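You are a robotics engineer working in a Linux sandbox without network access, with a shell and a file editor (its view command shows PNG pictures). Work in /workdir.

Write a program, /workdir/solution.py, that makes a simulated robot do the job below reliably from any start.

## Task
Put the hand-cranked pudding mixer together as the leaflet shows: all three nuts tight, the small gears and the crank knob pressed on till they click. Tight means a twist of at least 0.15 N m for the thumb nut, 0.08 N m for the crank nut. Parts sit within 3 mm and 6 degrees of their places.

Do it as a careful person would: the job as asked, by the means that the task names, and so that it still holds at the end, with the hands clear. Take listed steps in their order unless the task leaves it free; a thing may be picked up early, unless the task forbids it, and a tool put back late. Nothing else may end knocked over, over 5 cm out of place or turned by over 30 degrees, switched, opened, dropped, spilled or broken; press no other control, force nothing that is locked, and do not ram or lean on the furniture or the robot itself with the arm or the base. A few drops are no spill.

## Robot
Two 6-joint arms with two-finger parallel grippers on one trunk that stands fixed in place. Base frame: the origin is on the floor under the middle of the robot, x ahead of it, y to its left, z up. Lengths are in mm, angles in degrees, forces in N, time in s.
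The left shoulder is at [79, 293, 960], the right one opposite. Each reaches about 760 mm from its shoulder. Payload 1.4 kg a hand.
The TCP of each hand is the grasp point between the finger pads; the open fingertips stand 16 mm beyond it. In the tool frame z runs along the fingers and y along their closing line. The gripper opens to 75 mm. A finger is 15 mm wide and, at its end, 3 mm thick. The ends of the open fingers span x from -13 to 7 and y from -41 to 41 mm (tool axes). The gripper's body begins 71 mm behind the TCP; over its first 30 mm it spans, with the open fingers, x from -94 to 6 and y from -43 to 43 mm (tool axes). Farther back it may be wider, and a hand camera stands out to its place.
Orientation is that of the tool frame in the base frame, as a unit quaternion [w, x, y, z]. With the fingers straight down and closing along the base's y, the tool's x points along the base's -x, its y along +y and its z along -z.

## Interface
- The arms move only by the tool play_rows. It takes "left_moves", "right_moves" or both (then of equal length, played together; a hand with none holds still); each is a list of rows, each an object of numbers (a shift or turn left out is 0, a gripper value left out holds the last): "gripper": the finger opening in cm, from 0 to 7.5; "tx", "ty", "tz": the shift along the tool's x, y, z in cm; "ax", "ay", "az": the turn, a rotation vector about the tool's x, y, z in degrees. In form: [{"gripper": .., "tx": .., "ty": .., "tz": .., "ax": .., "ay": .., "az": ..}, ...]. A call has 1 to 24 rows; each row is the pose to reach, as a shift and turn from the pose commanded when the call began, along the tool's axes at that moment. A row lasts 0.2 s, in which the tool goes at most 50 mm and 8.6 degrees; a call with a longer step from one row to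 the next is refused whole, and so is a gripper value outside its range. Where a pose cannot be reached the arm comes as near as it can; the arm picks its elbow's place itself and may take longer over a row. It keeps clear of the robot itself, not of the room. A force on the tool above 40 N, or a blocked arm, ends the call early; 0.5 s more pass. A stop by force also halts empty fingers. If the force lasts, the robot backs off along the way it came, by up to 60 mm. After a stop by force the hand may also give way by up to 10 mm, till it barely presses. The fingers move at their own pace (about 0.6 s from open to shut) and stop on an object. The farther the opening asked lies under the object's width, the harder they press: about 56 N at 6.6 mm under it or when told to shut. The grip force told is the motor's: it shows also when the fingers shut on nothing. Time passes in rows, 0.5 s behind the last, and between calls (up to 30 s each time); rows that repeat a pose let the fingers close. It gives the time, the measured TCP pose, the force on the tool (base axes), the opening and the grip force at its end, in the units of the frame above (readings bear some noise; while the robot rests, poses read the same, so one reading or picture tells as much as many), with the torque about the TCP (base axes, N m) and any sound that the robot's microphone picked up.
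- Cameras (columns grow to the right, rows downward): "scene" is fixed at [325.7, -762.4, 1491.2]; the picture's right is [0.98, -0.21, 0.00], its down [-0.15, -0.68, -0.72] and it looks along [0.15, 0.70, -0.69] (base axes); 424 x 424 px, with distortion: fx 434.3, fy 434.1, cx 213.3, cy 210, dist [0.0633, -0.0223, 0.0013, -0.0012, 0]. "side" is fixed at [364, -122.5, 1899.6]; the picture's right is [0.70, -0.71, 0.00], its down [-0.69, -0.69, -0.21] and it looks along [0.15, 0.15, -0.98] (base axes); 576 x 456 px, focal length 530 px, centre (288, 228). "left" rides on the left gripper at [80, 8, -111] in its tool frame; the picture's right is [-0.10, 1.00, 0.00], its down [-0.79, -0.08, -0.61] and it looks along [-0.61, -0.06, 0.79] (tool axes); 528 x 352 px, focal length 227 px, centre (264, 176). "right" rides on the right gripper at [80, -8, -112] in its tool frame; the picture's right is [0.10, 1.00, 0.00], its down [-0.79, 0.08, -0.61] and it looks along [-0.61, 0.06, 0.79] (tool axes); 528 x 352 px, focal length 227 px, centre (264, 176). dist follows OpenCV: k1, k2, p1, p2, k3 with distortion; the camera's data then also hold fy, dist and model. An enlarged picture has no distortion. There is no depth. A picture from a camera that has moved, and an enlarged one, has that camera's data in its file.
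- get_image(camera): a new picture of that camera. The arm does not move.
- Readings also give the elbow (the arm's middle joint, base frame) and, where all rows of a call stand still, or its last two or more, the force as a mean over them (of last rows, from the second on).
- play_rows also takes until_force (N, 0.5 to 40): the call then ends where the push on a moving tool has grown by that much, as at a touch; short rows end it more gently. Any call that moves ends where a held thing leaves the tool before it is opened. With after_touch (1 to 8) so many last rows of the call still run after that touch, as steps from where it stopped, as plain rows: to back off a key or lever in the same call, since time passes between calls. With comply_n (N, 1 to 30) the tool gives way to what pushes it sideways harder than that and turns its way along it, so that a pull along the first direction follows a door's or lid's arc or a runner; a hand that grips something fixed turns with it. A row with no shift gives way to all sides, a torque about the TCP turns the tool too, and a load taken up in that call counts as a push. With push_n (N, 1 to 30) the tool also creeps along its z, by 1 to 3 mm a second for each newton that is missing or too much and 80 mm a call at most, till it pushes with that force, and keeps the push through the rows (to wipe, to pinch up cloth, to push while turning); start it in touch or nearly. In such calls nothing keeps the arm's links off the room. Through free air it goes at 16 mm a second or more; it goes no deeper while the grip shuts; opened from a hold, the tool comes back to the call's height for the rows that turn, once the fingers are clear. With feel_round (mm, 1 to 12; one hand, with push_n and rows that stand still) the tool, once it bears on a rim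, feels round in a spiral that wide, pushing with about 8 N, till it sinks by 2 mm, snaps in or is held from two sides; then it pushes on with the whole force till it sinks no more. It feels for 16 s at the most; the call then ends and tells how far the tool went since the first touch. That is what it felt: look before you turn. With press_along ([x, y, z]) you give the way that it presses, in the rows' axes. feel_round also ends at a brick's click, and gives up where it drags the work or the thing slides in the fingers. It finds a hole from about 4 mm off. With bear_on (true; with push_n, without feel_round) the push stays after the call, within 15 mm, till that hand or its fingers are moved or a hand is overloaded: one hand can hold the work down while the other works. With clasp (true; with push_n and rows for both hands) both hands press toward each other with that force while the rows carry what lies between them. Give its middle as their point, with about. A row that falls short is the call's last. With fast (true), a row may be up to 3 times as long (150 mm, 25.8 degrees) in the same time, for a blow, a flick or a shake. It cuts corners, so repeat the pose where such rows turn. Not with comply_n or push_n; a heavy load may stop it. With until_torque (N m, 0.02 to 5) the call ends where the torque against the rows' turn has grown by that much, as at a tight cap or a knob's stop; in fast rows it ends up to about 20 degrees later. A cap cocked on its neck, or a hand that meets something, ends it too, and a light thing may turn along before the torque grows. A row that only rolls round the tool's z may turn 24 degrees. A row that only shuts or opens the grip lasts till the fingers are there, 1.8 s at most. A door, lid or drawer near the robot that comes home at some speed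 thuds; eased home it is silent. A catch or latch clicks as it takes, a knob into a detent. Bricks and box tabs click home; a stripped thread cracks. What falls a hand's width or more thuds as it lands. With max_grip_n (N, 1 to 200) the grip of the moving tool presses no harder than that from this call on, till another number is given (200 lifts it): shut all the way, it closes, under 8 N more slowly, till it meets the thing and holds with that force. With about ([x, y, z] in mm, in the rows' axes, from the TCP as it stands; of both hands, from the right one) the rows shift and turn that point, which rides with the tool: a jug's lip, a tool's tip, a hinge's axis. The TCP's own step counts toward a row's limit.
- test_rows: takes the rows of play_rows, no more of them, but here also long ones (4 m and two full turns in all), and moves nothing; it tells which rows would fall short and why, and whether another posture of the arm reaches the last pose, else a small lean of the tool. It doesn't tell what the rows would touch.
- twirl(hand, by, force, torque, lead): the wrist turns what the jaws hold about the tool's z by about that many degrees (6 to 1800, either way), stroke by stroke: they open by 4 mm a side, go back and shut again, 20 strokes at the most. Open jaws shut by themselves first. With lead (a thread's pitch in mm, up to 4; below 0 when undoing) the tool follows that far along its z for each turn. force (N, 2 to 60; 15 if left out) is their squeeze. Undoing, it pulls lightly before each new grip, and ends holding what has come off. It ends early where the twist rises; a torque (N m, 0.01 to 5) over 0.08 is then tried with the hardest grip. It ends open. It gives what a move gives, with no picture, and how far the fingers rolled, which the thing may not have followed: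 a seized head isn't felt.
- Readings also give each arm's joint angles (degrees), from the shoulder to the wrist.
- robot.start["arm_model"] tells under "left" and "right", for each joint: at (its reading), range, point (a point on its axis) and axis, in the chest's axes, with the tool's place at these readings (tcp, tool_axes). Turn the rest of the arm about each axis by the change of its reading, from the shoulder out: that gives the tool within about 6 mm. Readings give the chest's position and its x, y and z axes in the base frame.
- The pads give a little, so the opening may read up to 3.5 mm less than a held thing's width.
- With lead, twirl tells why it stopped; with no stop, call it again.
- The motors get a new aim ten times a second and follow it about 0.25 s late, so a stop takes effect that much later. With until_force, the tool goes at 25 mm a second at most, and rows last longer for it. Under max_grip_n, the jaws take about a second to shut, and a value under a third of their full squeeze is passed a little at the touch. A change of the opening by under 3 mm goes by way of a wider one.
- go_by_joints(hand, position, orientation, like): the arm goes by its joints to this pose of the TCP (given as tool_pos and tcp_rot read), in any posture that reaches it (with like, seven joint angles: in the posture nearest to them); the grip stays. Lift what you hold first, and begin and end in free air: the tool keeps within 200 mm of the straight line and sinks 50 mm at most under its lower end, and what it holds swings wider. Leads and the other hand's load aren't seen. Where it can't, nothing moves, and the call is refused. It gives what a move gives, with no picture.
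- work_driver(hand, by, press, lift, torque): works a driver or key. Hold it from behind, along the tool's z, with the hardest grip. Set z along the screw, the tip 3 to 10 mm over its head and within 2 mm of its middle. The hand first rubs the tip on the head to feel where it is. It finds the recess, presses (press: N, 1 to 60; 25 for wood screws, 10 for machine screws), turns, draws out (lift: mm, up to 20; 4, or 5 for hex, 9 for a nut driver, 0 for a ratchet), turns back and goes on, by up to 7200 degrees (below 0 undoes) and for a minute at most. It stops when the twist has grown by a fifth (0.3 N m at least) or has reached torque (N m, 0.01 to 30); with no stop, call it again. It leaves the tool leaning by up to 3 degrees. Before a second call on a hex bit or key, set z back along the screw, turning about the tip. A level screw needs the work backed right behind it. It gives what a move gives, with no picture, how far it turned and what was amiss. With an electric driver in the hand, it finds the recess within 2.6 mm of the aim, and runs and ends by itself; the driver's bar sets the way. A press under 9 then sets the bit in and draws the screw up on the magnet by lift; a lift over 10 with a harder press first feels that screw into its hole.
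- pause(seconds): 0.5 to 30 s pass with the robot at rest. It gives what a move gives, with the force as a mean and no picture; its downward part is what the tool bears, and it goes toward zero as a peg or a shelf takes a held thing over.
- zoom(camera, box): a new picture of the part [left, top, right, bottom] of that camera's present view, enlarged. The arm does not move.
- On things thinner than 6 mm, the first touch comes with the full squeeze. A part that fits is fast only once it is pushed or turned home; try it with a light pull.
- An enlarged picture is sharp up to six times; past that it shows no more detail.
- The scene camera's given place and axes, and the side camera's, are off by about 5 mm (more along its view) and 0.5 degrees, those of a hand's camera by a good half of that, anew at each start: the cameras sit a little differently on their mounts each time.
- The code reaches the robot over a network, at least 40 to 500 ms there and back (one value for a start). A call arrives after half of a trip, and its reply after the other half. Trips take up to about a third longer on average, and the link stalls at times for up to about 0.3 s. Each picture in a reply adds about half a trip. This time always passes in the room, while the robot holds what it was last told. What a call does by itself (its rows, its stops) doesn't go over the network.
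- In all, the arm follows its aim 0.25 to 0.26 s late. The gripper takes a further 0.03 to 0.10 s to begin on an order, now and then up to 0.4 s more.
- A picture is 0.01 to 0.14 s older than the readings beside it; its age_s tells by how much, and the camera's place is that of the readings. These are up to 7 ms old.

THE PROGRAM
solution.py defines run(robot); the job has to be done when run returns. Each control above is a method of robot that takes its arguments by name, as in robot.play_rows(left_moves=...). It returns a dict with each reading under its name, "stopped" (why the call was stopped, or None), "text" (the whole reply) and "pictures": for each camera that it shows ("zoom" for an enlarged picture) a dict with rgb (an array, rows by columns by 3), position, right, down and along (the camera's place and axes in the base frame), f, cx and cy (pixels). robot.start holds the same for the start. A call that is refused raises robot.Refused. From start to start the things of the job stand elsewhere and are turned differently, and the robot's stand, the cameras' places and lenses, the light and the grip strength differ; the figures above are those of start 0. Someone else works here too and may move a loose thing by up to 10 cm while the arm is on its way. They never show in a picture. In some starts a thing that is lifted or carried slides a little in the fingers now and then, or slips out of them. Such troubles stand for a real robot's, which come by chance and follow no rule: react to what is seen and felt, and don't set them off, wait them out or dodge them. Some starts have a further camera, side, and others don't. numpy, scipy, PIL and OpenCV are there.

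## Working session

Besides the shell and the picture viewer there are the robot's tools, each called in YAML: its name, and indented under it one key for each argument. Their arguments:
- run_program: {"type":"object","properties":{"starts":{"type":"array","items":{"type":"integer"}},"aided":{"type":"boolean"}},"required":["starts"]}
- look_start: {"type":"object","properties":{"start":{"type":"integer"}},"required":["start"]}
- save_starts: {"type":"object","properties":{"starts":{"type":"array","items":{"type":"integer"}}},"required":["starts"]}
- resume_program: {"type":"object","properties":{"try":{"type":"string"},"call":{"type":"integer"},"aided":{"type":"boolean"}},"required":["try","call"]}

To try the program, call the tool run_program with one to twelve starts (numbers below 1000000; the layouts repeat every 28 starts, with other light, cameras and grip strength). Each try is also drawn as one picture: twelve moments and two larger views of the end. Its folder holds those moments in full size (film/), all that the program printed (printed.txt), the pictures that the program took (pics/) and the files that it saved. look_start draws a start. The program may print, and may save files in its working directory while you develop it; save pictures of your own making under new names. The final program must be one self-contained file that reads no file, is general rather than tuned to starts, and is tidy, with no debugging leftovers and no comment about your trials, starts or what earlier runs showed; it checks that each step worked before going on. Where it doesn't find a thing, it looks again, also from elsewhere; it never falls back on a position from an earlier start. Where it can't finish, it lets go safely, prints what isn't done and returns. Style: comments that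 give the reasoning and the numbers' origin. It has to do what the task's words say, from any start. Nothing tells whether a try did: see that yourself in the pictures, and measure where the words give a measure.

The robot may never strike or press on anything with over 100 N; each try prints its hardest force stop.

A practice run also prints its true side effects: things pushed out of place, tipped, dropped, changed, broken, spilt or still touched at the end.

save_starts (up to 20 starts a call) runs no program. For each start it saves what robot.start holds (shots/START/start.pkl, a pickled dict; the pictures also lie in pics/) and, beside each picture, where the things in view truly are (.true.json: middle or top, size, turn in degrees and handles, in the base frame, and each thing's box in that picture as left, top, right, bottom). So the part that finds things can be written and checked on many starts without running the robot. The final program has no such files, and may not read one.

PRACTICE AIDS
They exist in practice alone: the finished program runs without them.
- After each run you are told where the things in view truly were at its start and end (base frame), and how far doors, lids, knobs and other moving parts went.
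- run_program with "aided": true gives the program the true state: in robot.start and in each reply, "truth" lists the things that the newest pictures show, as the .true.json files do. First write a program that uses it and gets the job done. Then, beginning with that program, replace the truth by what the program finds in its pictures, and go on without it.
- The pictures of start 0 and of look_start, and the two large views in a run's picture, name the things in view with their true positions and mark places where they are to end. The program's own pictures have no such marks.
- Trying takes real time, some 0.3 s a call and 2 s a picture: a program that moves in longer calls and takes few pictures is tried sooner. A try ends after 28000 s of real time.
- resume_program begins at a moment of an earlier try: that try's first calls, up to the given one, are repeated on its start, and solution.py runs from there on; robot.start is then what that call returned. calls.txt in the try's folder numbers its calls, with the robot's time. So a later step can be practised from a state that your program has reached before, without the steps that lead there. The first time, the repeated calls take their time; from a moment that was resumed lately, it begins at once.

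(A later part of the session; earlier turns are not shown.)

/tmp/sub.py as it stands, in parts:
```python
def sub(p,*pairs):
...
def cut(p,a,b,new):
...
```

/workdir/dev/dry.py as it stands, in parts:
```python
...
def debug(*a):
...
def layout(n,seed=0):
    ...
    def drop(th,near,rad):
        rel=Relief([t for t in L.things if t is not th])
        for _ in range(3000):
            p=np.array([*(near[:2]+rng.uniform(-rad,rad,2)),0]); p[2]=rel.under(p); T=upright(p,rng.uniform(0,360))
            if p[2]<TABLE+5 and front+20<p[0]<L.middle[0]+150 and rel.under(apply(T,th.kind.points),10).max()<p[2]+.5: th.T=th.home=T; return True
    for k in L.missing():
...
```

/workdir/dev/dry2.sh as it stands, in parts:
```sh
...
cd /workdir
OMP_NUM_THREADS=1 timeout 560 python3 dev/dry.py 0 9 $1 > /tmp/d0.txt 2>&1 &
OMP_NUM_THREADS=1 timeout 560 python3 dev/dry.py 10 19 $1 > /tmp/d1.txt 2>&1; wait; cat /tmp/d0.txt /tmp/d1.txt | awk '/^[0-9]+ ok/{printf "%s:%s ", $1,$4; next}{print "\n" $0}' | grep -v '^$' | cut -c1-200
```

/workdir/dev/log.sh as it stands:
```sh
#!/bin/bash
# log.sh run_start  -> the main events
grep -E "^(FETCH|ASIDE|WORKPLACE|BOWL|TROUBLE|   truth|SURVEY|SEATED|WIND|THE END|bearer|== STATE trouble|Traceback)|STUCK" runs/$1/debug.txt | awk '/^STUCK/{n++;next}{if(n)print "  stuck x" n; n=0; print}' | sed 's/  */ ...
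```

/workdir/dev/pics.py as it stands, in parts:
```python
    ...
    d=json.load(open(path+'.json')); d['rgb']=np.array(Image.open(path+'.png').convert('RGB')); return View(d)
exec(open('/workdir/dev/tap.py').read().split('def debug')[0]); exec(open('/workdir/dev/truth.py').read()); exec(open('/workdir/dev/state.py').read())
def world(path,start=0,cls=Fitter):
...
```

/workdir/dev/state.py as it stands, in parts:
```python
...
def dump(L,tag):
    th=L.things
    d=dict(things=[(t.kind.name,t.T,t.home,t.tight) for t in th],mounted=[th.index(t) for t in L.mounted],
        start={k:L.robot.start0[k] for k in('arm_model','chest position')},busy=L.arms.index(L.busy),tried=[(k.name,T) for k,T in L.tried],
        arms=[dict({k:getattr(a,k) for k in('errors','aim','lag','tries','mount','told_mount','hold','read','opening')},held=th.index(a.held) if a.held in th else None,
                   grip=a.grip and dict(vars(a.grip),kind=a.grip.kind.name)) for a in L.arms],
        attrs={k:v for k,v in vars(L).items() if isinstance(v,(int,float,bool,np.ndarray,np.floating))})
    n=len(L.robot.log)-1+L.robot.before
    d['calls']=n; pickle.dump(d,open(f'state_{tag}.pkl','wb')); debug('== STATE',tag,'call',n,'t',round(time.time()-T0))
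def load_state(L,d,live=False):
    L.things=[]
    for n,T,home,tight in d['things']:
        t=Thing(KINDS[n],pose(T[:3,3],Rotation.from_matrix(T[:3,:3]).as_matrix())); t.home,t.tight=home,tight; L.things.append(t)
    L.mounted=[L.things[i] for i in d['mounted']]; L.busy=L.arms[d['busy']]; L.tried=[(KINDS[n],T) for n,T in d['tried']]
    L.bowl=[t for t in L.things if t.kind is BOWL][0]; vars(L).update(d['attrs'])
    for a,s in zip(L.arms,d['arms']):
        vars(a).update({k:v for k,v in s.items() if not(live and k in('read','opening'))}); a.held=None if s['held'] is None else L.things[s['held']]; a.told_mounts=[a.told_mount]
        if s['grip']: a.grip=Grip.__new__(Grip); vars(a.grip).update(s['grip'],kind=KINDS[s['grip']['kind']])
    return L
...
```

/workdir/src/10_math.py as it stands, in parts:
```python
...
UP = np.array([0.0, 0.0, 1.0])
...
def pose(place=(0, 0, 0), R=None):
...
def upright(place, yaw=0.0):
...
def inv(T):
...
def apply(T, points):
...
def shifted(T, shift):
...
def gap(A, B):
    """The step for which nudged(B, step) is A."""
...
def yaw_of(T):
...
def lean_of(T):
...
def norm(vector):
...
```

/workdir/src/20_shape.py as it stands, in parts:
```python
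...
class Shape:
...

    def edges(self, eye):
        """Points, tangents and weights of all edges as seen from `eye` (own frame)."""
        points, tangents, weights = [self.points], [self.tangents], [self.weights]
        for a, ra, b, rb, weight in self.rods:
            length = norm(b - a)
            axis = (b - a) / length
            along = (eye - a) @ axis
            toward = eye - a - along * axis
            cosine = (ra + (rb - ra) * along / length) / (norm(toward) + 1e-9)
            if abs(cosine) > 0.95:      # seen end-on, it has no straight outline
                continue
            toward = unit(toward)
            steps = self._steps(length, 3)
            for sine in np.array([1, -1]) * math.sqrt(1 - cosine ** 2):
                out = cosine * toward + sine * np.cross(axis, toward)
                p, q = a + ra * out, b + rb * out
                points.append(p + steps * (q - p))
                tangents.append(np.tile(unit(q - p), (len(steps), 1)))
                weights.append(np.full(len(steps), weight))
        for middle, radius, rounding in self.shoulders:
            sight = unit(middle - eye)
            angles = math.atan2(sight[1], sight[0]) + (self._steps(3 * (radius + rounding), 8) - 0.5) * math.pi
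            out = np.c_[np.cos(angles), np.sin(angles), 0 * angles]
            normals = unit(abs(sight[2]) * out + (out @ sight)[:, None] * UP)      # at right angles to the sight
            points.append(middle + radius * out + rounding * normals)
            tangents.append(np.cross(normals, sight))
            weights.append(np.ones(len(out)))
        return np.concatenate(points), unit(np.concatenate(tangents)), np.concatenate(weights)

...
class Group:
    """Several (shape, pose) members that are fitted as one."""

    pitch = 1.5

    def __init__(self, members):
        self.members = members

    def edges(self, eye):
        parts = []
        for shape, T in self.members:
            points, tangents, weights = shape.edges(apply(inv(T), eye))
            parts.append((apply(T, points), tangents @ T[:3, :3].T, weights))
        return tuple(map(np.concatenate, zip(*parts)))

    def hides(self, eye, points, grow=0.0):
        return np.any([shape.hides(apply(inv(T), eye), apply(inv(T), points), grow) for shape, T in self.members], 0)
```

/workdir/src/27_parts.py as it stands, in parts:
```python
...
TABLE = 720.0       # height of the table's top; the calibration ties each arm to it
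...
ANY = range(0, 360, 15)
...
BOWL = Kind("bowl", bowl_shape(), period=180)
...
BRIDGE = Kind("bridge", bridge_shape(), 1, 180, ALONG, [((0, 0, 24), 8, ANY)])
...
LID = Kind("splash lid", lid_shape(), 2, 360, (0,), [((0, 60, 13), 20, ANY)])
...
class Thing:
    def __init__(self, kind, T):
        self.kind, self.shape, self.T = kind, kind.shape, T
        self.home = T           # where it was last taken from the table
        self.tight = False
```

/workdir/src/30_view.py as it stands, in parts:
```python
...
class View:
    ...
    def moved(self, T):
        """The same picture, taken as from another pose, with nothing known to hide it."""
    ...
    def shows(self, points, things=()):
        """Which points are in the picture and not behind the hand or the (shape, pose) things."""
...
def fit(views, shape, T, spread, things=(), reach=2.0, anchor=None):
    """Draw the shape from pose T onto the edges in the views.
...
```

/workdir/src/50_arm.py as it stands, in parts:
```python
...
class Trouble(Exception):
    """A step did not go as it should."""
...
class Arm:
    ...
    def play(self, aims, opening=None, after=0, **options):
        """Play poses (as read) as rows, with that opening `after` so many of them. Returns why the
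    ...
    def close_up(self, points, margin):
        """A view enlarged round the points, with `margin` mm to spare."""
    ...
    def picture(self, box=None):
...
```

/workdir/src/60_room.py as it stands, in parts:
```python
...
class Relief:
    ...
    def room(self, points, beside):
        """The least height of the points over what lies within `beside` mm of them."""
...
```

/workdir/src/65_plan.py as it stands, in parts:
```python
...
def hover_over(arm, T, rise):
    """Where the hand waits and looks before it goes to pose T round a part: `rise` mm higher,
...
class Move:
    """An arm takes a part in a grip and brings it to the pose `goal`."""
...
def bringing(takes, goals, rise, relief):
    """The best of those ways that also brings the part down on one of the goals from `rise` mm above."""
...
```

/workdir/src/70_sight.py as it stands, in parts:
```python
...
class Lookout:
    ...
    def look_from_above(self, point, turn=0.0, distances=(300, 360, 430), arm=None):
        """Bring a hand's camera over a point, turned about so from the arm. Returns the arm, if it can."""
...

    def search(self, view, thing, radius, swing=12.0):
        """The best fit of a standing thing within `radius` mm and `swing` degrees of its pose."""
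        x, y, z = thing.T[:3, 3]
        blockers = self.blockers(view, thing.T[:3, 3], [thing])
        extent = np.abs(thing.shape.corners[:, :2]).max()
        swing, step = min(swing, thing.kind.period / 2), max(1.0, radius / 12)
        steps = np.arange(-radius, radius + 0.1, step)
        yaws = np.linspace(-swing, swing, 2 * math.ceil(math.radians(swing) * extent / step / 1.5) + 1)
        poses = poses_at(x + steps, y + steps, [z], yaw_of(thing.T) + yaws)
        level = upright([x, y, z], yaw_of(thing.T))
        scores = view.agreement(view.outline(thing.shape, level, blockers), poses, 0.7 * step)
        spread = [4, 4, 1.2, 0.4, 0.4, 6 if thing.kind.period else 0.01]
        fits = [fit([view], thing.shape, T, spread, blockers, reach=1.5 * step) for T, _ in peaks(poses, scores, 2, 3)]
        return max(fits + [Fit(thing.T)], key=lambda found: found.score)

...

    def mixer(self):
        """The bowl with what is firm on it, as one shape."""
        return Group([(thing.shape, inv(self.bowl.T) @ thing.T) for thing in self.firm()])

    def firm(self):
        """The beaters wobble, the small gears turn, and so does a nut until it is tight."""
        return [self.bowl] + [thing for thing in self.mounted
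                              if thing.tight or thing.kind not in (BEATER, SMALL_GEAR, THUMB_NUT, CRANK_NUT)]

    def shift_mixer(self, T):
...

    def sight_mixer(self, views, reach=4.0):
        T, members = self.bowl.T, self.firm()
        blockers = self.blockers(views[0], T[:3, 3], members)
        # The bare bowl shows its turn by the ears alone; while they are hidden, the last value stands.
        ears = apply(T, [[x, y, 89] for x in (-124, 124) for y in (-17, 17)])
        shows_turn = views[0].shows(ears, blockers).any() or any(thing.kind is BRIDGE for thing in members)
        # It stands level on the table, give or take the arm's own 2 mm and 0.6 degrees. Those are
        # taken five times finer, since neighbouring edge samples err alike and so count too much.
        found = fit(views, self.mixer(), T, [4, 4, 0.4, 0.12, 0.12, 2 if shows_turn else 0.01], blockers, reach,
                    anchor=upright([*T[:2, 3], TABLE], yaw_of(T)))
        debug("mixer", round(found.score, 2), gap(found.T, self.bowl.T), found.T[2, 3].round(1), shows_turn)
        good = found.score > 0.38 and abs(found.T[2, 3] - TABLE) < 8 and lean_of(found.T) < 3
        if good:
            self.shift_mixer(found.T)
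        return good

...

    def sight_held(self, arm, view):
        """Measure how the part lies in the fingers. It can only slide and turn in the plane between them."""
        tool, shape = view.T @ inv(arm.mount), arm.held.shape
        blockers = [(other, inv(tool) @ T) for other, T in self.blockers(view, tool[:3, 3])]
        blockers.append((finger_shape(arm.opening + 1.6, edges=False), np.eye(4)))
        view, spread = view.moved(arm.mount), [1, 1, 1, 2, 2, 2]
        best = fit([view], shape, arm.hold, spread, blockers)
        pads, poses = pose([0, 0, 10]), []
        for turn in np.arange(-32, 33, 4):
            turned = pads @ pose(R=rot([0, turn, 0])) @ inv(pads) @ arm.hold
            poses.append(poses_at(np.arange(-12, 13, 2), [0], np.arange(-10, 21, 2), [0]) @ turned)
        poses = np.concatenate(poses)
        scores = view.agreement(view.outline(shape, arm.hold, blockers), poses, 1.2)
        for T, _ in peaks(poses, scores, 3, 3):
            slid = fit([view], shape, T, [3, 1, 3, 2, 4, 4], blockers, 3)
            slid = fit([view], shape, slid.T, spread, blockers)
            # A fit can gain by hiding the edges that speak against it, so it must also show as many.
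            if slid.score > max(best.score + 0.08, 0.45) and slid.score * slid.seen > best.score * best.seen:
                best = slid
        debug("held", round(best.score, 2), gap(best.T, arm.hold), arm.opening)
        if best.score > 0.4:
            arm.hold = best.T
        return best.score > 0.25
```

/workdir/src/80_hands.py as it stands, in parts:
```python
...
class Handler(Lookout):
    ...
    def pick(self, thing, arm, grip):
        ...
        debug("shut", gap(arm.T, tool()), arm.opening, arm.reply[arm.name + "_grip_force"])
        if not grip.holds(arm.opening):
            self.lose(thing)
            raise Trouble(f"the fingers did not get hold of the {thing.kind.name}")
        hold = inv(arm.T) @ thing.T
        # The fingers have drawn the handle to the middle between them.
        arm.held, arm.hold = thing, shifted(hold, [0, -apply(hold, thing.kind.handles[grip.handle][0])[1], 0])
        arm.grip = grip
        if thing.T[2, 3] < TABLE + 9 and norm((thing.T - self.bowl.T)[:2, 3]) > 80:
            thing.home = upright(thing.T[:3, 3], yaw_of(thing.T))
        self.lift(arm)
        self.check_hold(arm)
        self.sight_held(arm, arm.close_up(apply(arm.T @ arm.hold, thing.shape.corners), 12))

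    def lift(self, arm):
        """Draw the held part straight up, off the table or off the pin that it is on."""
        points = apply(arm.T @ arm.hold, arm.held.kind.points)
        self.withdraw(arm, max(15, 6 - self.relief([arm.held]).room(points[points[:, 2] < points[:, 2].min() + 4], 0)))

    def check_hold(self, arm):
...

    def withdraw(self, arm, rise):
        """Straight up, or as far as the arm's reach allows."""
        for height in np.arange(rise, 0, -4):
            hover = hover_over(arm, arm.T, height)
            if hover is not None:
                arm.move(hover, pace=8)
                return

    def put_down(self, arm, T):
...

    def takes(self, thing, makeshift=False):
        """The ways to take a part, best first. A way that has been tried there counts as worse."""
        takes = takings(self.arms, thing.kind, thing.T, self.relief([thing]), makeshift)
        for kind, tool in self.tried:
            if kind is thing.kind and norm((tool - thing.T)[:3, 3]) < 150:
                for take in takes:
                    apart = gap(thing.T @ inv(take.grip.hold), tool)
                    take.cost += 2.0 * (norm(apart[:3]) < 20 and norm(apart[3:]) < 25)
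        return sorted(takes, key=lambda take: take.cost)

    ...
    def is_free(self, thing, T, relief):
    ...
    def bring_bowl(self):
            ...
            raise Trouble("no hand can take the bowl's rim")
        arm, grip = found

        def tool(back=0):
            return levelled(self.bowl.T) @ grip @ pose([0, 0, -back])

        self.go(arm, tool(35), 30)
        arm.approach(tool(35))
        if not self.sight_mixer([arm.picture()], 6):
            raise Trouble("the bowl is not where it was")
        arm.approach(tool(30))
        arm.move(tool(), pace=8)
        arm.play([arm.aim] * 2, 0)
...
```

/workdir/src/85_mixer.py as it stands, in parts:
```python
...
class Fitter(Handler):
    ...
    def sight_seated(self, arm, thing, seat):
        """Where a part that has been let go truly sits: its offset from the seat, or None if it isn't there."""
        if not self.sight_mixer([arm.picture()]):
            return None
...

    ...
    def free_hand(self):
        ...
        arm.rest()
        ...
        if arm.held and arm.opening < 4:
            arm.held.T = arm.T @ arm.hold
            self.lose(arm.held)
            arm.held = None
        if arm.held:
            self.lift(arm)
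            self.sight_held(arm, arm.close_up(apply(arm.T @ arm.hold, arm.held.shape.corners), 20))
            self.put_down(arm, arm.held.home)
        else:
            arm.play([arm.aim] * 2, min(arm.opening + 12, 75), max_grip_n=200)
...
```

```bash
cd /workdir; for s in 10 15 2 3; do echo "== $s"; grep -E "^(INWARD|RESULT|TROUBLE)" runs/037_start$s/debug.txt | tr '\n' ';' | sed 's/RESULT //g'; echo; done; grep -E "^(INWARD|TRY|PH|RESULT|TROUBLE)" runs/037_start10/debug.txt | sed 's/  */ /g;s/\[ /[/g' | head -38
```

```text
== 10
INWARD 146 [120, 180, 60, 240, 0, 300] right 20 0 hand -164;-26 True;34 True;-86 False;94 True;-146 False;TROUBLE the right arm can't reach [396.  91. 874.];-26 True;34 True;-86 True;94 True;-146 False;TROUBLE the right arm can't reach [396.  92. 873.];
== 15
INWARD 132 [120, 180, 60, 240, 0, 300] right 20 0 hand -179;-12 True;48 True;-72 True;108 False;TROUBLE the right arm can't reach [422.  61. 875.];TROUBLE the right arm can't reach [424.  56. 876.];-12 True;48 True;-72 True;108 False;TROUBLE the right arm can't reach [422.  60. 874.];TROUBLE the right arm can't reach [425.  56. 877.];
== 2
INWARD 141 [120, 180, 60, 240, 0, 300] right 10 0 hand 179;-21 True;39 True;-81 True;99 True;TROUBLE the right arm can't reach [415.  59. 877.];TROUBLE the right arm can't reach [423.  56. 877.];-21 True;39 True;-81 True;99 True;TROUBLE the right arm can't reach [416.  59. 877.];TROUBLE the right arm can't reach [423.  56. 877.];
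== 3
TROUBLE the bridge does not go on;TROUBLE the right arm was stopped on its way: stopped in row 10 (right hand): the held thing left the tool; the commanded pose is now the measured one;
INWARD 146 [120, 180, 60, 240, 0, 300] right 20 0 hand -164
TRY way 120 rel -26
PH down seen [3.2 -1.9 10.4 -0.5 10.2 0.2] read [2.3 -1.1 9.4] F [0. 1. 1.] bowl [0.1 0.2] [-0.3 3.9 12. ] y1 t10
PH back seen [0.7 -0.1 10.3 0.1 9.4 -0.3] read [-2.6 0.2 9. ] F [5. 3. 4.] bowl [-1.8 1.6] [3.1 0.6 11. ] y0 t9
PH level seen [-0.2 -0.2 2.5 0.3 -1.4 -0.4] read [-1. 1. 4.] F [7. 2. -1.] bowl [-0.7 0.2] [4.4 -2.2 1. ] y0 t2
PH home seen [0. 0.6 1.4 0. -0.6 -0.3] read [0.8 -0.6 1.6] F [1. 0. -1.] bowl [1.3 -2.3] [3.4 -2.4 -0. ] y0 t1
RESULT -26 True
TRY way 180 rel 34
PH down seen [2.8 0.4 9.9 0.2 10.2 -0.3] read [3.2 0.8 9.2] F [-1. 1. 2.] bowl [0. -0.4] [-1.7 -1.9 13. ] y0 t10
PH back seen [-0.5 -0.1 4.4 -0.5 9. -0.7] read [-2. -1.5 4.3] F [6. -4. -1.] bowl [-1.6 -2. ] [2.3 -1.1 7. ] y-1 t9
PH level seen [0. -0.3 4.1 -0.3 -1.1 -0.1] read [-0.9 -0.1 3.7] F [7. -3. -1.] bowl [-0.6 -0.7] [3.3 -1.4 3. ] y0 t1
PH home seen [-0.5 -0.4 0.7 0.2 -0.4 -0.3] read [1.7 2.1 1.8] F [-3. 4. 1.] bowl [1.8 1.6] [3.3 -1.4 -0. ] y0 t0
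RESULT 34 True
TRY way 60 rel -86
PH down seen [4.4 -0.9 10.4 -0.2 9.9 -0.2] read [2.8 -0.5 9.6] F [-0. -0. 0.] bowl [-1. 0.6] [5.7 3.9 8. ] y0 t10
PH back seen [1.6 -1.3 9.6 -0.5 9.3 -0.4] read [-2.5 -1.5 8.9] F [2. -3. 7.] bowl [-3. 0.5] [5.2 -0.1 7. ] y0 t9
PH level seen [-4.1 -2.1 10.5 -0.7 -0.4 -0.6] read [-3.8 -2.9 9.3] F [1. 2. 4.] bowl [1.1 -0.9] [1.9 -6.5 10. ] y0 t1
PH home seen [-4. -2.2 10.3 -1. -0.1 -0.7] read [-1.1 -2.7 10.3] F [-1. -3. 9.] bowl [4.1 -0.3] [1.8 -6.5 10. ] y0 t1
RESULT -86 False
TRY way 240 rel 94
PH down seen [3.1 -0.2 10. 0.2 10.3 -0.5] read [3.8 0. 10. ] F [0. -1. 3.] bowl [-0.9 0.3] [-0.1 -6.4 11. ] y-1 t11
PH back seen [-0.1 0.6 9.8 0.1 9.5 -0.6] read [-2.1 0.8 9.6] F [2. -6. 4.] bowl [-3. -0.5] [2.5 -3.1 11. ] y-1 t10
PH level seen [-1. 0.5 0.2 -0.4 -0.4 -0.2] read [-1.4 -0.4 2.1] F [2. -3. -1.] bowl [0.3 -0.7] [3. 1.6 -0. ] y0 t1
PH home seen [-0.7 0.3 3.4 0.1 -0.7 -0.3] read [3.3 0.7 3.1] F [-1. -2. -1.] bowl [3.5 -0.3] [3. 1.6 3. ] y0 t1
RESULT 94 True
TRY way 0 rel -146
PH down seen [2.9 0.9 9.9 0.2 5.9 -0.6] read [2.4 -0. 9.4] F [-4. 2. 1.] bowl [0. 0.1] [6.9 2. 7. ] y0 t6
PH back seen [3. 0.9 9.7 -0.2 4.5 -0. ] read [0.3 -2.1 9.6] F [5. -2. 6.] bowl [-2.6 -2.2] [6.9 2.1 8. ] y0 t4
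PH level seen [3.4 1. 10. -0.1 -2.5 -0.1] read [1.9 -0.3 9.5] F [3. -1. 9.] bowl [-0.7 -0.3] [4.9 1.9 11. ] y0 t3
PH home seen [3.3 0.8 9.8 0.5 -0.7 -0.3] read [4.8 2.1 9.7] F [-5. 3. 5.] bowl [1.6 1.9] [5. 1.8 10. ] y0 t1
RESULT -146 False
TROUBLE the right arm can't reach [396. 91. 874.]
TRY way 120 rel -26
PH down seen [3.6 1.3 9.7 1.9 9.2 -0.1] read [2.5 1.3 8.7] F [0. 1. 2.] bowl [-0.2 0.5] [-0.3 5.1 11. ] y-2 t11
PH back seen [-0.1 -1.5 8.3 1.5 10. -0.4] read [-0.9 2.9 9.2] F [6. 3. 7.] bowl [-1.1 1.5] [2. 2.3 12. ] y-2 t10
PH level seen [-0.4 -0.4 2.9 0.9 -0.2 -0.4] read [-3.3 0.8 3.3] F [6. 1. -0.] bowl [-0.9 -0.3] [2.5 -2.3 4. ] y-3 t3
PH home seen [0.4 -0.4 0.1 0.2 -0.6 -0.3] read [1. -0.2 1.3] F [-5. -2. 0.] bowl [0.5 -1.4] [1.4 -1.4 2. ] y-3 t4
RESULT -26 True
```

```bash
cd /workdir; awk '/^FETCH bridge/{p=1} p' runs/037_start3/debug.txt | grep -vE "^(look|down|shut)" | sed 's/  */ /g;s/\[ /[/g' | head -70 | cut -c1-170; dev/log.sh 037_start3 220 | tail -14
```

```text
FETCH bridge [352. 410. 724.] left 0 0.2
held 0.75 [-0.03 0.01 0.62 0.19 0.01 0.1 ] 7.0
held 0.67 [-0.08 -0.18 0.05 0.09 0.06 -0.08] 7.0
mixer 0.7 [1.63 -1.68 -2.83 -0.19 0.73 -0.23] 720.9 True
align [-3.27 1.25 2.32 0.21 -0.53 0.41] [1.24 0.23 0.12 -0.13 -0.11 -0.29]
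held 0.69 [0.02 0. -0.12 0.02 -0.15 0. ] 7.0
mixer 0.65 [0.86 0.34 0.85 -0.02 0.09 -0. ] 721.8 False
align [-2.82 1.89 -2.5 0.21 0.12 0.25] [1.28 0.44 -0.07 0.05 -0.11 -0.05]
held 0.68 [-0.03 -0.06 0.04 0.02 -0.02 -0.02] 7.0
mixer 0.61 [-0.35 -0.42 -0.12 -0.01 0.03 -0. ] 721.7 False
align [-0.75 1.98 -0.55 0.17 0.04 0.23] [0.97 0.78 -0.49 0.11 -0.15 -0.01]
held 0.67 [0.01 0.03 -0.04 -0.05 0.02 -0.01] 7.0
mixer 0.6 [-0.29 -0.27 -1.71 0.08 0.05 -0. ] 720.0 False
 at [0.7 -0.23 22.24 -0.38 0.11 0.13] F [4.7 -3.9 7.3] true [1. 0.1 22. ] y4 t1
held 0.7 [0.52 0.35 -0.17 -0.53 0.93 1.42] 7.0
mixer 0.64 [0.48 1.21 1.14 -0.22 -0.06 0. ] 721.1 False
 at [1.26 2.2 19.23 0.89 -1.53 -1.65] F [4.8 -3.5 4.1] true [0.9 1.1 19. ] y1 t3
WIGGLE False
STUCK 0 [0. 0.] [0.7 -0.23]
held 0.73 [0.1 -0.31 -0.04 0.54 0.29 0.08] 7.0
mixer 0.56 [-0.88 -0.89 -0.16 0.19 0.06 -0. ] 721.0 False
align [1.43 0.82 2.54 -0.54 0.41 -0.38] [0.64 1.03 -0.58 0.18 -0.13 -0.14]
held 0.71 [-0. 0.03 -0. -0.07 -0.03 -0.02] 7.0
mixer 0.64 [-0.64 -0.3 -0.9 0.02 0.04 -0. ] 720.1 False
 at [1.12 0.98 22.22 -0.07 -0.01 -0.07] F [5. -2.6 9.4] true [1.4 0.8 22. ] y3 t1
held 0.71 [-0.01 0.01 -0.36 -0.01 -0.03 0.2 ] 7.0
mixer 0.62 [1.4 1.5 -0.11 -0.02 -0.07 0. ] 719.9 False
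 at [-1.52 3.09 22.27 0.27 -0.02 -0.61] F [4.2 -2.8 9.7] true [-1.3 2.9 22. ] y3 t1
WIGGLE False
STUCK 1 [-0.5 0.25] [0.62 1.23]
held 0.72 [-0.04 0.01 0.07 0.06 -0.05 -0.05] 7.0
mixer 0.58 [-0.95 -1.14 1. -0.02 0.01 -0. ] 720.9 False
align [0.4 0.67 0.11 -0.14 0.04 0.1 ] [0.5 0.86 -0.29 0.03 0. -0.23]
held 0.72 [0.04 -0.04 -0.07 0.01 0.08 -0. ] 7.0
mixer 0.6 [-0.26 -0.75 -0.86 0.03 0. -0. ] 720.1 False
 at [0.71 0.42 22.26 0.08 0.03 0.13] F [0.3 -0.1 6.9] true [0.6 -0.2 22. ] y4 t1
held 0.72 [-0.11 0.05 -0.37 -0.1 -0.18 0.16] 7.0
mixer 0.62 [0.85 1.94 -0.08 -0.08 0.03 -0. ] 720.0 False
 at [-1.66 2.12 22.2 -0.13 -0.06 -0.39] F [4.6 -3.7 8.9] true [-1.2 1.9 22. ] y3 t1
WIGGLE False
STUCK 2 [-0.5 -0.75] [0.21 -0.33]
held 0.72 [-0.01 -0.08 -0.04 0.09 -0.05 -0.14] 7.0
mixer 0.6 [-0.55 -0.42 1.1 0.01 -0.02 -0. ] 721.1 False
align [0.36 0.54 -0.92 -0.1 0.08 0.2 ] [0.38 0.51 -0.4 0.05 0. -0.19]
held 0.72 [0.05 0.16 0.05 -0.11 -0. -0. ] 7.0
mixer 0.61 [-0.54 -1.31 -1.25 0.05 0.07 -0. ] 719.9 False
 at [1.54 0.31 22.2 -0.36 0.06 0.04] F [-1.9 2.7 4.4] true [2.1 0.3 22. ] y3 t1
held 0.73 [-0.12 0.01 -0.39 -0.16 -0.12 0.27] 7.0
mixer 0.62 [1.27 2.2 0.22 -0.06 -0.05 0. ] 720.1 False
 at [-1.59 2.77 22.21 -0.21 -0.05 -0.58] F [3.4 -4.6 8.7] true [-1.3 2.9 22. ] y3 t1
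WIGGLE False
STUCK 3 [-1.25 0.75] [0.29 1.06]
held 0.71 [-0.05 -0.16 0.01 0.35 -0.03 -0.26] 7.0
mixer 0.51 [-0.81 -1.13 0.83 0.12 0.01 -0. ] 720.9 False
align [1.53 0.97 1.45 -0.32 0.01 0.23] [0.85 0.39 0.11 0.03 -0.07 -0.16]
held 0.71 [0.07 0.02 -0.03 -0.02 0.05 -0.01] 7.0
mixer 0.59 [-0.1 -0.15 -1.13 -0.03 -0.01 -0. ] 719.8 False
 at [0.34 0.72 22.19 -0.13 0.01 0.01] F [3.1 -0.7 9.1] true [0.3 0.6 22. ] y3 t1
held 0.71 [-0.16 0.07 -0.38 -0.15 -0.17 0.37] 7.0
mixer 0.61 [0.77 1.35 0.24 -0.03 0.01 -0. ] 720.0 False
 at [0.02 0.81 22.21 -0.17 0.01 -0.73] F [3.3 -4.3 10.5] true [-0.1 1. 22. ] y2 t1
WIGGLE False
STUCK 4 [0.75 -1.5 ] [1.09 -0.78]
held 0.72 [0.01 -0.11 0.01 0.2 -0.02 -0.1 ] 7.0
mixer 0.56 [-1.2 -2.32 1.16 -0. -0.11 -0. ] 721.2 False
align [0.4 2.5 -0.72 -0.21 0.15 0.18] [0.67 0.21 0.26 -0.02 -0.13 -0.18]
held 0.71 [0. 0.05 0.03 0.01 0.06 -0.05] 7.0
mixer 0.63 [0.09 0.11 -1.21 -0.01 0.13 -0. ] 720.0 False
 at [0.6 1.44 22.18 0.05 -0.02 0.03] F [4.4 -2.8 9.6] true [0.5 0.9 22. ] y3 t1
held 0.72 [-0.03 0.08 -0.37 -0.29 -0.08 0.09] 7.0
TROUBLE the bridge does not go on
== STATE trouble1 call 248 t 306
 truth: mixer bowl [427.0, 54.0, 776.0] y-95.0 t0; gear bridge [425.0, 51.0, 866.0] y-93.0 t1
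FETCH bridge [351. 412. 725.] left 0 0.2
SEATED bridge 0.76 [-0.78 -0.19 0.37 -0.93 0.19 0.02] true [-1. -0.1 0.] y0 t0
FETCH large gear [320. 619. 720.] left 0 0.9
SEATED large gear 0.65 [-0.58 -0.31 -0.96 0.97 -0.1 -0.23] true [-1.1 0.9 0.] y-1 t0
bearer 0.66 [0.1 -0.63 -1.7 0.19 0.75 0.03]
FETCH crank arm [477. -260. 724.] right 20 2.3
TROUBLE the right arm was stopped on its way: stopped in row 10 (right hand): the held thing left the tool; the commanded pose is now the measured one
== STATE trouble2 call 355 t 423
 truth: mixer bowl [427.0, 54.0, 776.0] y-95.0 t0; crank arm [461.0, -245.0, 736.0] y-107.0 t90
SURVEY off: ['tray (138, 0)', 'tray (138, 0)', 'crank knob (109, 0)', 'crank nut (136, 0)', 'thumb nut (138, 0)', 'thumb nut (138, 0)', 'small gear (138, 0)', 'small gear (138, 0)', 'splash lid (138, 0)', 'splash lid (50
SURVEY off: ['tray (138, 0)', 'tray (138, 0)', 'crank knob (108, 0)', 'crank nut (135, 0)', 'thumb nut (138, 0)', 'thumb nut (138, 0)', 'small gear (138, 0)', 'small gear (138, 0)', 'splash lid (138, 0)', 'splash lid (49
```

```bash
cd /workdir; awk '/^FETCH bridge/{exit} {print}' runs/037_start3/debug.txt | tail -12 | sed 's/  */ /g;s/\[ /[/g' | cut -c1-170;  awk '/^TROUBLE the bridge/{p=1} p' runs/037_start3/debug.txt | grep -E "^(mixer|FETCH|SEATED)" | head -12 | sed 's/  */ /g;s/\[ /[/g' | cut -c1-170; grep -n "" runs/037_start3/calls.txt | sed -n '150,175p' | cut -c1-100; ls runs/037_start3/pics | sed -n '1,3p'
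```

```text
look crank knob 0.66 [-0.13 -1.11 -1.69 -0.13 -0.01 0. ]
down [1.83 -0.18 2.23 0.1 -0.04 -0.16]
look crank knob 0.68 [0.35 -0.26 0.57 0.07 0.21 -0. ]
shut [1.2 0.16 0.68 0.1 -0.05 0.2 ] 22.3 53.6
held 0.58 [1.51 -0.22 -1.12 0.38 -0.07 -0.43] 22.3
put [0.11 -0.27 -0.65 -0.08 0.03 -0.05] [0.1 0.1 3.6]
look crank knob 0.59 [-0.71 -0.69 -1.43 0.05 0.19 0. ]
mixer 0.64 [-0.12 -1.1 1.76 0.14 -0.25 -0.46] 721.8 True
rim 2.9 [1.42 1.02 1.87 0.21 -0.69 -0.02]
slid 2.9 [4.6 -2.1 0.6] [9.53 -3.33 1.65 0.27 -1.84 -0.9 ]
mixer 0.49 [3.96 1.2 0.36 0.15 -0.76 0. ] 723.8 False
BOWL [13.48 -2.13 2.02 0.16 -0.76 -0.89]
mixer 0.58 [0.13 1.13 -2.09 1.29 -0.27 -2.5 ] 720.8 True
FETCH bridge [351. 412. 725.] left 0 0.2
mixer 0.74 [-1.6 -2.79 -0.06 -0.17 0.19 -0.23] 720.7 True
mixer 0.69 [0.33 0.05 0.72 0.02 0.13 -0. ] 721.4 False
mixer 0.69 [-0.21 -0.63 0.28 0.01 -0.02 -0. ] 721.7 False
mixer 0.68 [0.23 0.58 -0.75 0. 0.03 -0. ] 721.0 False
mixer 0.67 [-0.4 -0.59 0.1 0.01 -0.04 -0.01] 721.1 False
mixer 0.68 [0.01 0.2 -0.3 0.06 0.09 -0.01] 720.8 False
mixer 0.68 [-0.08 -0.06 0.9 -0.01 -0.11 -0. ] 721.7 False
SEATED bridge 0.76 [-0.78 -0.19 0.37 -0.93 0.19 0.02] true [-1. -0.1 0. ] y0 t0
FETCH large gear [320. 619. 720.] left 0 0.9
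mixer 0.6 [0.97 -0.29 0.07 -0.02 -0.03 0.1 ] 721.8 True
150:150 267.1 s get_image
151:151 267.6 s zoom
152:152 269.3 s play_rows
153:153 270.9 s play_rows
154:154 272.6 s play_rows
155:155 272.9 s get_image
156:156 273.3 s zoom
157:157 275.2 s play_rows
158:158 277.2 s play_rows
159:159 277.5 s get_image
160:160 278.0 s zoom
161:161 283.1 s play_rows
162:162 283.4 s get_image
163:163 283.8 s zoom
164:164 285.6 s play_rows
165:165 287.2 s play_rows
166:166 288.8 s play_rows
167:167 289.1 s get_image
168:168 289.5 s zoom
169:169 291.4 s play_rows
170:170 293.4 s play_rows
171:171 293.7 s get_image
172:172 294.2 s zoom
173:173 299.3 s play_rows
174:174 299.6 s get_image
175:175 300.1 s zoom
000_left.json
000_left.png
000_right.json
```

```bash
cd /workdir; ls runs/037_start3/pics/*.png | sed -n '28,60p' | xargs -n1 basename | tr '\n' ' '; sed -n '100,135p' runs/037_start3/calls.txt | tr '\n' ';'; cat dev/mont.py
```

```text
061_zoom.png 064_right.png 066_zoom.png 068_scene.png 074_zoom.png 077_zoom.png 082_zoom.png 091_zoom.png 095_zoom.png 098_zoom.png 102_zoom.png 112_zoom.png 118_zoom.png 121_zoom.png 125_zoom.png 135_zoom.png 141_left.png 150_left.png 154_zoom.png 157_zoom.png 160_zoom.png 165_left.png 166_zoom.png 170_left.png 171_zoom.png 175_left.png 176_zoom.png 179_left.png 180_zoom.png 182_left.png 183_zoom.png 188_left.png 189_zoom.png 100 175.5 s zoom;101 181.6 s play_rows;102 184.4 s play_rows;103 186.0 s play_rows;104 187.6 s play_rows;105 189.2 s play_rows;106 190.6 s play_rows;107 192.2 s play_rows;108 192.5 s zoom;109 198.6 s play_rows;110 200.0 s play_rows;111 205.1 s play_rows;112 206.8 s play_rows;113 207.1 s get_image;114 208.8 s play_rows;115 210.4 s play_rows;116 211.8 s play_rows;117 217.5 s play_rows;118 218.9 s play_rows;119 220.7 s play_rows;120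 223.4 s play_rows;121 223.7 s get_image;122 228.3 s play_rows;123 229.9 s play_rows;124 230.2 s zoom;125 232.1 s play_rows;126 233.7 s play_rows;127 234.0 s zoom;128 235.6 s play_rows;129 236.8 s play_rows;130 237.1 s zoom;131 242.3 s play_rows;132 243.9 s play_rows;133 245.5 s play_rows;134 245.8 s get_image;135 246.3 s zoom;import sys
from PIL import Image, ImageDraw
def mont(files,out,cols=3,size=None):
    ims=[Image.open(f).convert('RGB') if isinstance(f,str) else Image.fromarray(f) for f in files]
    if size: ims=[i.resize((int(i.size[0]*size),int(i.size[1]*size)),Image.LANCZOS) for i in ims]
    w=max(i.size[0] for i in ims); h=max(i.size[1] for i in ims)
    W=Image.new('RGB',(w*min(cols,len(ims)),h*((len(ims)+cols-1)//cols)))
    for k,(i,f) in enumerate(zip(ims,files)):
        if isinstance(f,str): ImageDraw.Draw(i).text((2,2),f.split('/')[-1][:-4],fill='yellow')
        W.paste(i,((k%cols)*w,(k//cols)*h))
    W.save(out)
if __name__=='__main__':
    mont(sys.argv[3:],'/tmp/a.png',int(sys.argv[1]),float(sys.argv[2]))
```

```bash
cd /workdir/runs/037_start3/pics; python3 /workdir/dev/mont.py 2 1 135_zoom.png 141_left.png 150_left.png 165_left.png; ls *.png | sed -n '60,200p' | tr '\n' ' ' | cut -c1-100
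```

```text
189_zoom.png 192_left.png 193_zoom.png 195_left.png 196_zoom.png 201_left.png 202_zoom.png 205_left.
```

View /tmp/a.png

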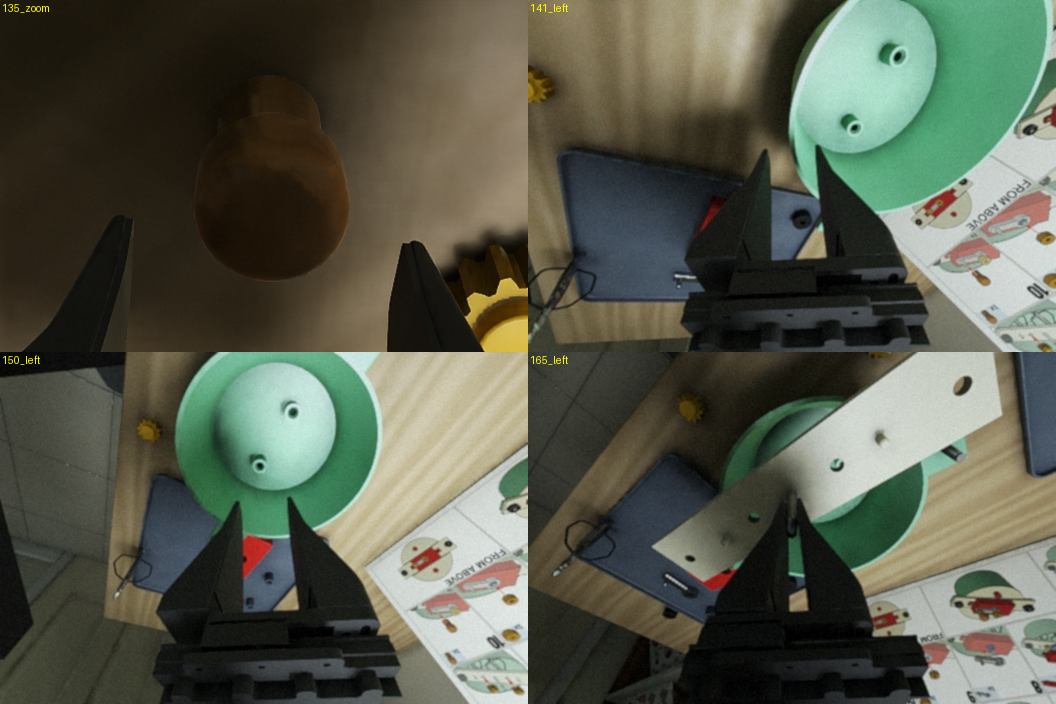

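```bash
cd /workdir; grep -h "^SEATED" runs/03[4-7]*/debug.txt | sed 's/  */ /g;s/\[ /[/g' | python3 -c "
import sys,re,collections,numpy as np
D=collections.defaultdict(list)
for l in sys.stdin:
    m=re.match(r'SEATED (.*?) ([\d.]+) \[(.*?)\] true (?:\[(.*?)\] y(-?\d+) t(\d+))?',l)
    o=np.array(m[3].split(),float); t=np.array(m[4].split(),float) if m[4] else [np.nan]*3
    D[m[1]].append((float(m[2]),o[2],np.hypot(*o[3:5]),t[2]))
for k,v in D.items(): print(k,' '.join('%.2f/%.1f/%.0f(%.1f)'%x for x in v))
"; grep -h "^mixer" runs/036*/debug.txt | awk '{print $2}' | sort -n | awk '{a[NR]=$1}END{print NR, a[1],a[int(NR*.01)],a[int(NR*.03)],a[int(NR*.1)],a[int(NR*.5)]}'; grep -h -B6 "^TROUBLE the bowl is not where" runs/036_start{12,3,9}/debug.txt | grep -E "^(mixer|TROUBLE|  stroke|HOOK)" | sed 's/  */ /g;s/\[ /[/g' | cut -c1-120
```

```text
beater 0.79/-1.1/0(0.0) 0.64/-0.4/1(0.0) 0.75/-0.9/0(0.0) 0.74/-0.9/0(0.0) 0.81/-0.9/0(0.0) 0.75/-0.8/0(0.0) 0.73/-1.3/0(0.0) 0.72/-0.4/1(0.0) 0.78/-0.9/0(-0.0) 0.76/-0.8/0(0.0) 0.85/-1.0/0(0.0) 0.85/-1.2/0(0.0) 0.81/-0.5/0(0.0) 0.78/-0.7/0(0.0) 0.79/-1.0/0(0.0) 0.74/-1.0/0(0.0) 0.76/-1.0/0(0.0) 0.73/-1.1/0(-0.0) 0.80/-0.9/0(-0.0)
thumb nut 0.85/-1.2/0(0.0) 0.81/-0.6/0(-0.0) 0.76/0.1/0(-0.0) 0.86/0.4/0(-0.0) 0.76/-0.4/0(0.0) 0.77/0.6/0(0.0) 0.77/-0.7/0(0.0) 0.75/-0.3/0(0.0) 0.83/0.1/0(0.0) 0.86/0.1/0(0.0) 0.88/0.5/0(0.0) 0.85/0.4/0(0.0) 0.78/1.4/1(-0.0) 0.82/0.4/1(0.0) 0.86/0.5/0(-0.0) 0.72/0.8/0(-0.0)
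small gear 0.65/-0.2/0(0.5) 0.69/0.5/0(0.5) 0.77/-0.1/1(0.5) 0.65/0.7/0(0.5) 0.80/-0.1/0(0.5) 0.71/-0.2/0(0.5) 0.61/0.4/0(0.5) 0.61/0.7/0(0.5) 0.76/0.2/1(0.5) 0.74/0.2/0(0.5) 0.72/-0.1/1(0.5) 0.74/0.4/0(0.5) 0.71/-0.3/1(0.5) 0.59/-0.1/1(0.5)
large gear 0.65/-0.7/0(-0.0) 0.79/-0.8/0(-0.0) 0.78/-1.4/0(-0.0) 0.64/-0.9/0(0.0) 0.82/-0.3/0(-0.0) 0.74/-1.1/1(-0.0) 0.68/-0.5/1(0.0) 0.77/-0.5/0(0.0) 0.78/0.3/0(0.0) 0.80/-0.9/0(-0.0) 0.69/-1.1/1(0.0) 0.77/-0.4/0(0.0) 0.76/-0.8/0(0.0) 0.78/-0.3/1(0.0) 0.65/-1.0/1(0.0)
crank arm 0.73/0.4/1(-1.0) 0.82/0.2/2(0.0) 0.81/-0.6/1(-1.0) 0.67/0.0/3(0.0) 0.83/0.1/2(0.0) 0.71/-0.4/1(0.0)
crank nut 0.87/0.7/1(0.0) 0.71/-8.6/1(-7.0) 0.85/0.1/0(0.0) 0.89/0.8/0(0.0) 0.88/0.5/0(0.0) 0.85/0.6/1(0.0)
crank knob 0.68/-0.9/2(-0.3) 0.79/0.2/2(-0.3) 0.80/0.5/2(-0.3)
bridge 0.81/0.1/0(0.0) 0.80/0.2/0(-0.0) 0.80/0.0/1(0.0) 0.81/0.6/1(0.0) 0.63/0.1/1(0.0) 0.79/0.2/0(0.0) 0.79/0.1/1(0.0) 0.74/0.4/1(-0.0) 0.81/0.2/1(0.0) 0.76/0.1/0(-0.0) 0.77/0.1/1(0.0) 0.78/0.3/1(0.0) 0.76/0.4/1(0.0)
splash lid 0.77/-1.5/1(-0.5) 0.70/-0.1/1(-0.5) 0.85/0.3/1(-0.5) 0.70/-0.5/0(-0.5)
cover 0.90/-0.7/1(-0.5) 0.82/-0.9/0(-0.5) 0.80/-0.4/1(-0.5) 0.83/-0.4/0(-0.5) 0.90/-0.3/0(-0.5) 0.87/-0.4/0(-0.5) 0.87/-0.6/0(-0.5)
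647 0.04 0.06 0.08 0.43 0.62
 stroke 208 True 26.7 [0.11, -0.03, -0.08] nd): the torque grew by the amount 
mixer 0.64 [0.04 -0.07 0.17 -0.12 -0.2 -0.12] 720.3 True
 stroke 14 True 26.4 [0.11, 0.3, 0.13] and): the torque grew by the amount
mixer 0.23 [-4.05 -2.58 3.41 -0.19 2.86 1.88] 723.7 True
TROUBLE the bowl is not where it was
 stroke 3 True 26.7 [0.12, 0.09, -0.11] nd): the torque grew by the amount 
mixer 0.43 [0.63 1.08 -1.31 0.27 -0.33 -1.2 ] 718.0 True
 stroke 6 True 26.7 [0.09, 0.05, -0.1] nd): the torque grew by the amount 
mixer 0.4 [-0.6 -3.79 3.17 -0.97 1.45 1.53] 721.1 True
TROUBLE the bowl is not where it was
mixer 0.59 [-0.37 -3.95 -2.01 -0.35 0.52 -0.24] 715.5 True
mixer 0.26 [-1.93 1.54 2.67 1.12 0.03 -0. ] 718.2 True
TROUBLE the bowl is not where it was
 stroke 219 False 27.4 [-0.02, 0.07, 0.08] 
mixer 0.54 [-1.65 1.9 -2.46 0.56 0.76 -0.53] 714.8 True
 stroke 219 False 26.6 [-0.09, 0.12, 0.02] 
mixer 0.52 [-1.02 0.99 -1.22 0.39 0.57 -0.48] 713.6 True
TROUBLE the bowl is not where it was
mixer 0.52 [4.15 -7.05 3.33 -2.19 -2.93 -0.07] 718.1 True
mixer 0.55 [-5.85 7.67 -5.28 2.55 3.69 -0.39] 712.8 True
TROUBLE the bowl is not where it was
 stroke 3 True 27.4 [0.07, 0.11, -0.05] nd): the torque grew by the amount 
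mixer 0.45 [-0.22 -1.43 -1.06 0.07 0.27 -1.3 ] 712.1 True
 stroke 2 True 27.0 [0.09, 0.07, -0.06] nd): the torque grew by the amount 
mixer 0.42 [0.19 -5.26 3.69 -1.78 2.02 2.37] 715.8 True
TROUBLE the bowl is not where it was
mixer 0.5 [7.5 -8.91 4.64 -2.47 -2.51 2.49] 716.7 True
mixer 0.48 [-4.71 6.27 -5.4 1.72 3.04 -0.12] 711.3 True
TROUBLE the bowl is not where it was
```

```bash
cd /workdir; cp -r src /tmp/src_bak5; cat > /tmp/e.py <<'EOF'
exec(open('/tmp/sub.py').read())
cut('src/20_shape.py','''    """Several (shape, pose) members that are fitted as one."""''','    def edges(self, eye):\n        parts','''    """Several (shape, pose) members that act as one shape."""

    pitch = 1.5

    def __init__(self, members):
        self.members = members
        self.hulls = [apply(T, corners) for shape, T in members for corners in shape.hulls]
        self.corners = np.concatenate(self.hulls)

''')
sub('src/27_parts.py',("        self.home = T           # where it was last taken from the table\n",""))
cut('src/70_sight.py','    def mixer(self):','    def firm(self):','''    def mixer(self):
        """The bowl with what is firm on it, as one thing."""
        mixer = Thing(BOWL, self.bowl.T)
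        mixer.shape = Group([(thing.shape, inv(self.bowl.T) @ thing.T) for thing in self.firm()])
        return mixer

''')
sub('src/70_sight.py',
('''    def search(self, view, thing, radius, swing=12.0):''','''    def search(self, view, thing, radius, swing=12.0, but=()):'''),
('''        blockers = self.blockers(view, thing.T[:3, 3], [thing])
        extent''','''        blockers = self.blockers(view, thing.T[:3, 3], [thing, *but])
        extent'''))
cut('src/70_sight.py','    def sight_mixer(self','    def sight_held(','''    def sight_mixer(self, views, searches=(0, 12)):
        """Fit the mixer where it is thought to be (0), or else at its best place within so many mm."""
        mixer, members = self.mixer(), self.firm()
        blockers = self.blockers(views[0], mixer.T[:3, 3], members)
        for radius in searches:
            # Its foot grips the table alike all round, so it turns by about a degree for each mm that it slides.
            T = self.search(views[0], mixer, radius, min(radius + 3, 90), members).T if radius else mixer.T
            # The bare bowl shows its turn by the ears alone; while they are hidden, the last value stands.
            ears = apply(T, [[x, y, 89] for x in (-124, 124) for y in (-17, 17)])
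            shows_turn = views[0].shows(ears, blockers).any() or any(thing.kind is BRIDGE for thing in members)
            level = upright([*T[:2, 3], TABLE], yaw_of(T if shows_turn else mixer.T))
            # It stands level on the table, give or take the arm's own 2 mm and 0.6 degrees. Those are
            # taken five times finer, since neighbouring edge samples err alike and so count too much.
            found = fit(views, mixer.shape, T, [4, 4, 0.4, 0.12, 0.12, 2 if shows_turn else 0.01], blockers, 4, level)
            debug("mixer", radius, round(found.score, 2), gap(found.T, self.bowl.T), found.T[2, 3].round(1), shows_turn)
            if found.score > 0.4 and abs(found.T[2, 3] - TABLE) < 8 and lean_of(found.T) < 3:
                self.shift_mixer(found.T)
                return True
        return False

    def find_mixer(self):
        """Look at the mixer from above, and search for it if it has moved. Returns the arm that looks."""
        for turn, distance in ((0, 340), (50, 380), (-50, 380), (0, 260)):
            arm = self.look_from_above(self.bowl.T[:3, 3] + 80 * UP, turn, (distance, distance - 50),
                                       self.busy if self.busy.held else None)
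            if arm:
                view = arm.close_up(apply(self.bowl.T, self.bowl.shape.corners), 15)
                if self.sight_mixer([view], [12]) or self.sight_mixer([arm.picture()], [120]):
                    return arm
        raise Trouble("the bowl is not to be found")

''')
sub('src/80_hands.py',
('''        if thing.T[2, 3] < TABLE + 9 and norm((thing.T - self.bowl.T)[:2, 3]) > 80:
            thing.home = upright(thing.T[:3, 3], yaw_of(thing.T))
''',''),
('''        points = apply(arm.T @ arm.hold, arm.held.kind.points)
        self.withdraw(arm, max(15, 6 - self.relief([arm.held]).room(points[points[:, 2] < points[:, 2].min() + 4], 0)))
''','''        T = arm.T @ arm.hold
        points = apply(T, arm.held.kind.points)
        # On the bowl, a lid's edge may be under the cover, and would lift the whole mixer.
        aside = 3 * T[:3, 1] * (arm.held.kind is LID and T[2, 3] > TABLE + 70)
        if aside.any():
            arm.play([shifted(arm.aim, aside)] * 2)
        self.withdraw(arm, max(15, 6 - self.relief([arm.held]).room(points[points[:, 2] < points[:, 2].min() + 4], 0)), aside)
'''),
('''    def withdraw(self, arm, rise):''','''    def withdraw(self, arm, rise, aside=0.0):'''),
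('''hover = hover_over(arm, arm.T, height)''','''hover = hover_over(arm, shifted(arm.T, aside), height)'''),
('''        if not self.sight_mixer([arm.picture()], 6):''','''        if not self.sight_mixer([arm.picture()]):'''),
('''    def takes(self, thing, makeshift=False):''','''    def put_away(self, arm):
        """Put the held part on a free spot that the hand reaches as it now holds it."""
        thing, relief = arm.held, self.relief([arm.held])
        spots, middle = self.spots(thing, thing.T[:3, 3], relief)
        for _, spot in spots:
            poses = [upright(spot, spin) @ pose(-middle) for spin in ANY]
            grip = copy.copy(arm.grip)
            grip.hold = arm.hold
            move = bringing([Move(0, arm, grip)], [T for T in poses if self.is_free(thing, T, relief)], 25, relief)
            if move and move.cost < 4:
                return self.put_down(arm, move.goal)
        raise Trouble(f"there is no place to put the {thing.kind.name}")

    def takes(self, thing, makeshift=False):'''))
sub('dev/state.py',('t.T,t.home,t.tight','t.T,None,t.tight'),('t.home,t.tight=home,tight','t.tight=tight'))
sub('dev/dry.py',('th.T=th.home=T','th.T=T'))
EOF
python3 /tmp/e.py; grep -n "home" src/*.py
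```

```text
src/85_mixer.py:100:    def press_home(self, arm, seat, step):
src/85_mixer.py:102:        def is_home(offset):
src/85_mixer.py:116:            if not is_home(offset) and offset[2] > before - 6:
src/85_mixer.py:119:                if not is_home(offset) and offset[2] > before - 2:
src/85_mixer.py:121:            if is_home(offset):
src/85_mixer.py:168:            if step.has_started(offset) and self.press_home(arm, seat, step):
src/85_mixer.py:366:            self.put_down(arm, arm.held.home)
```

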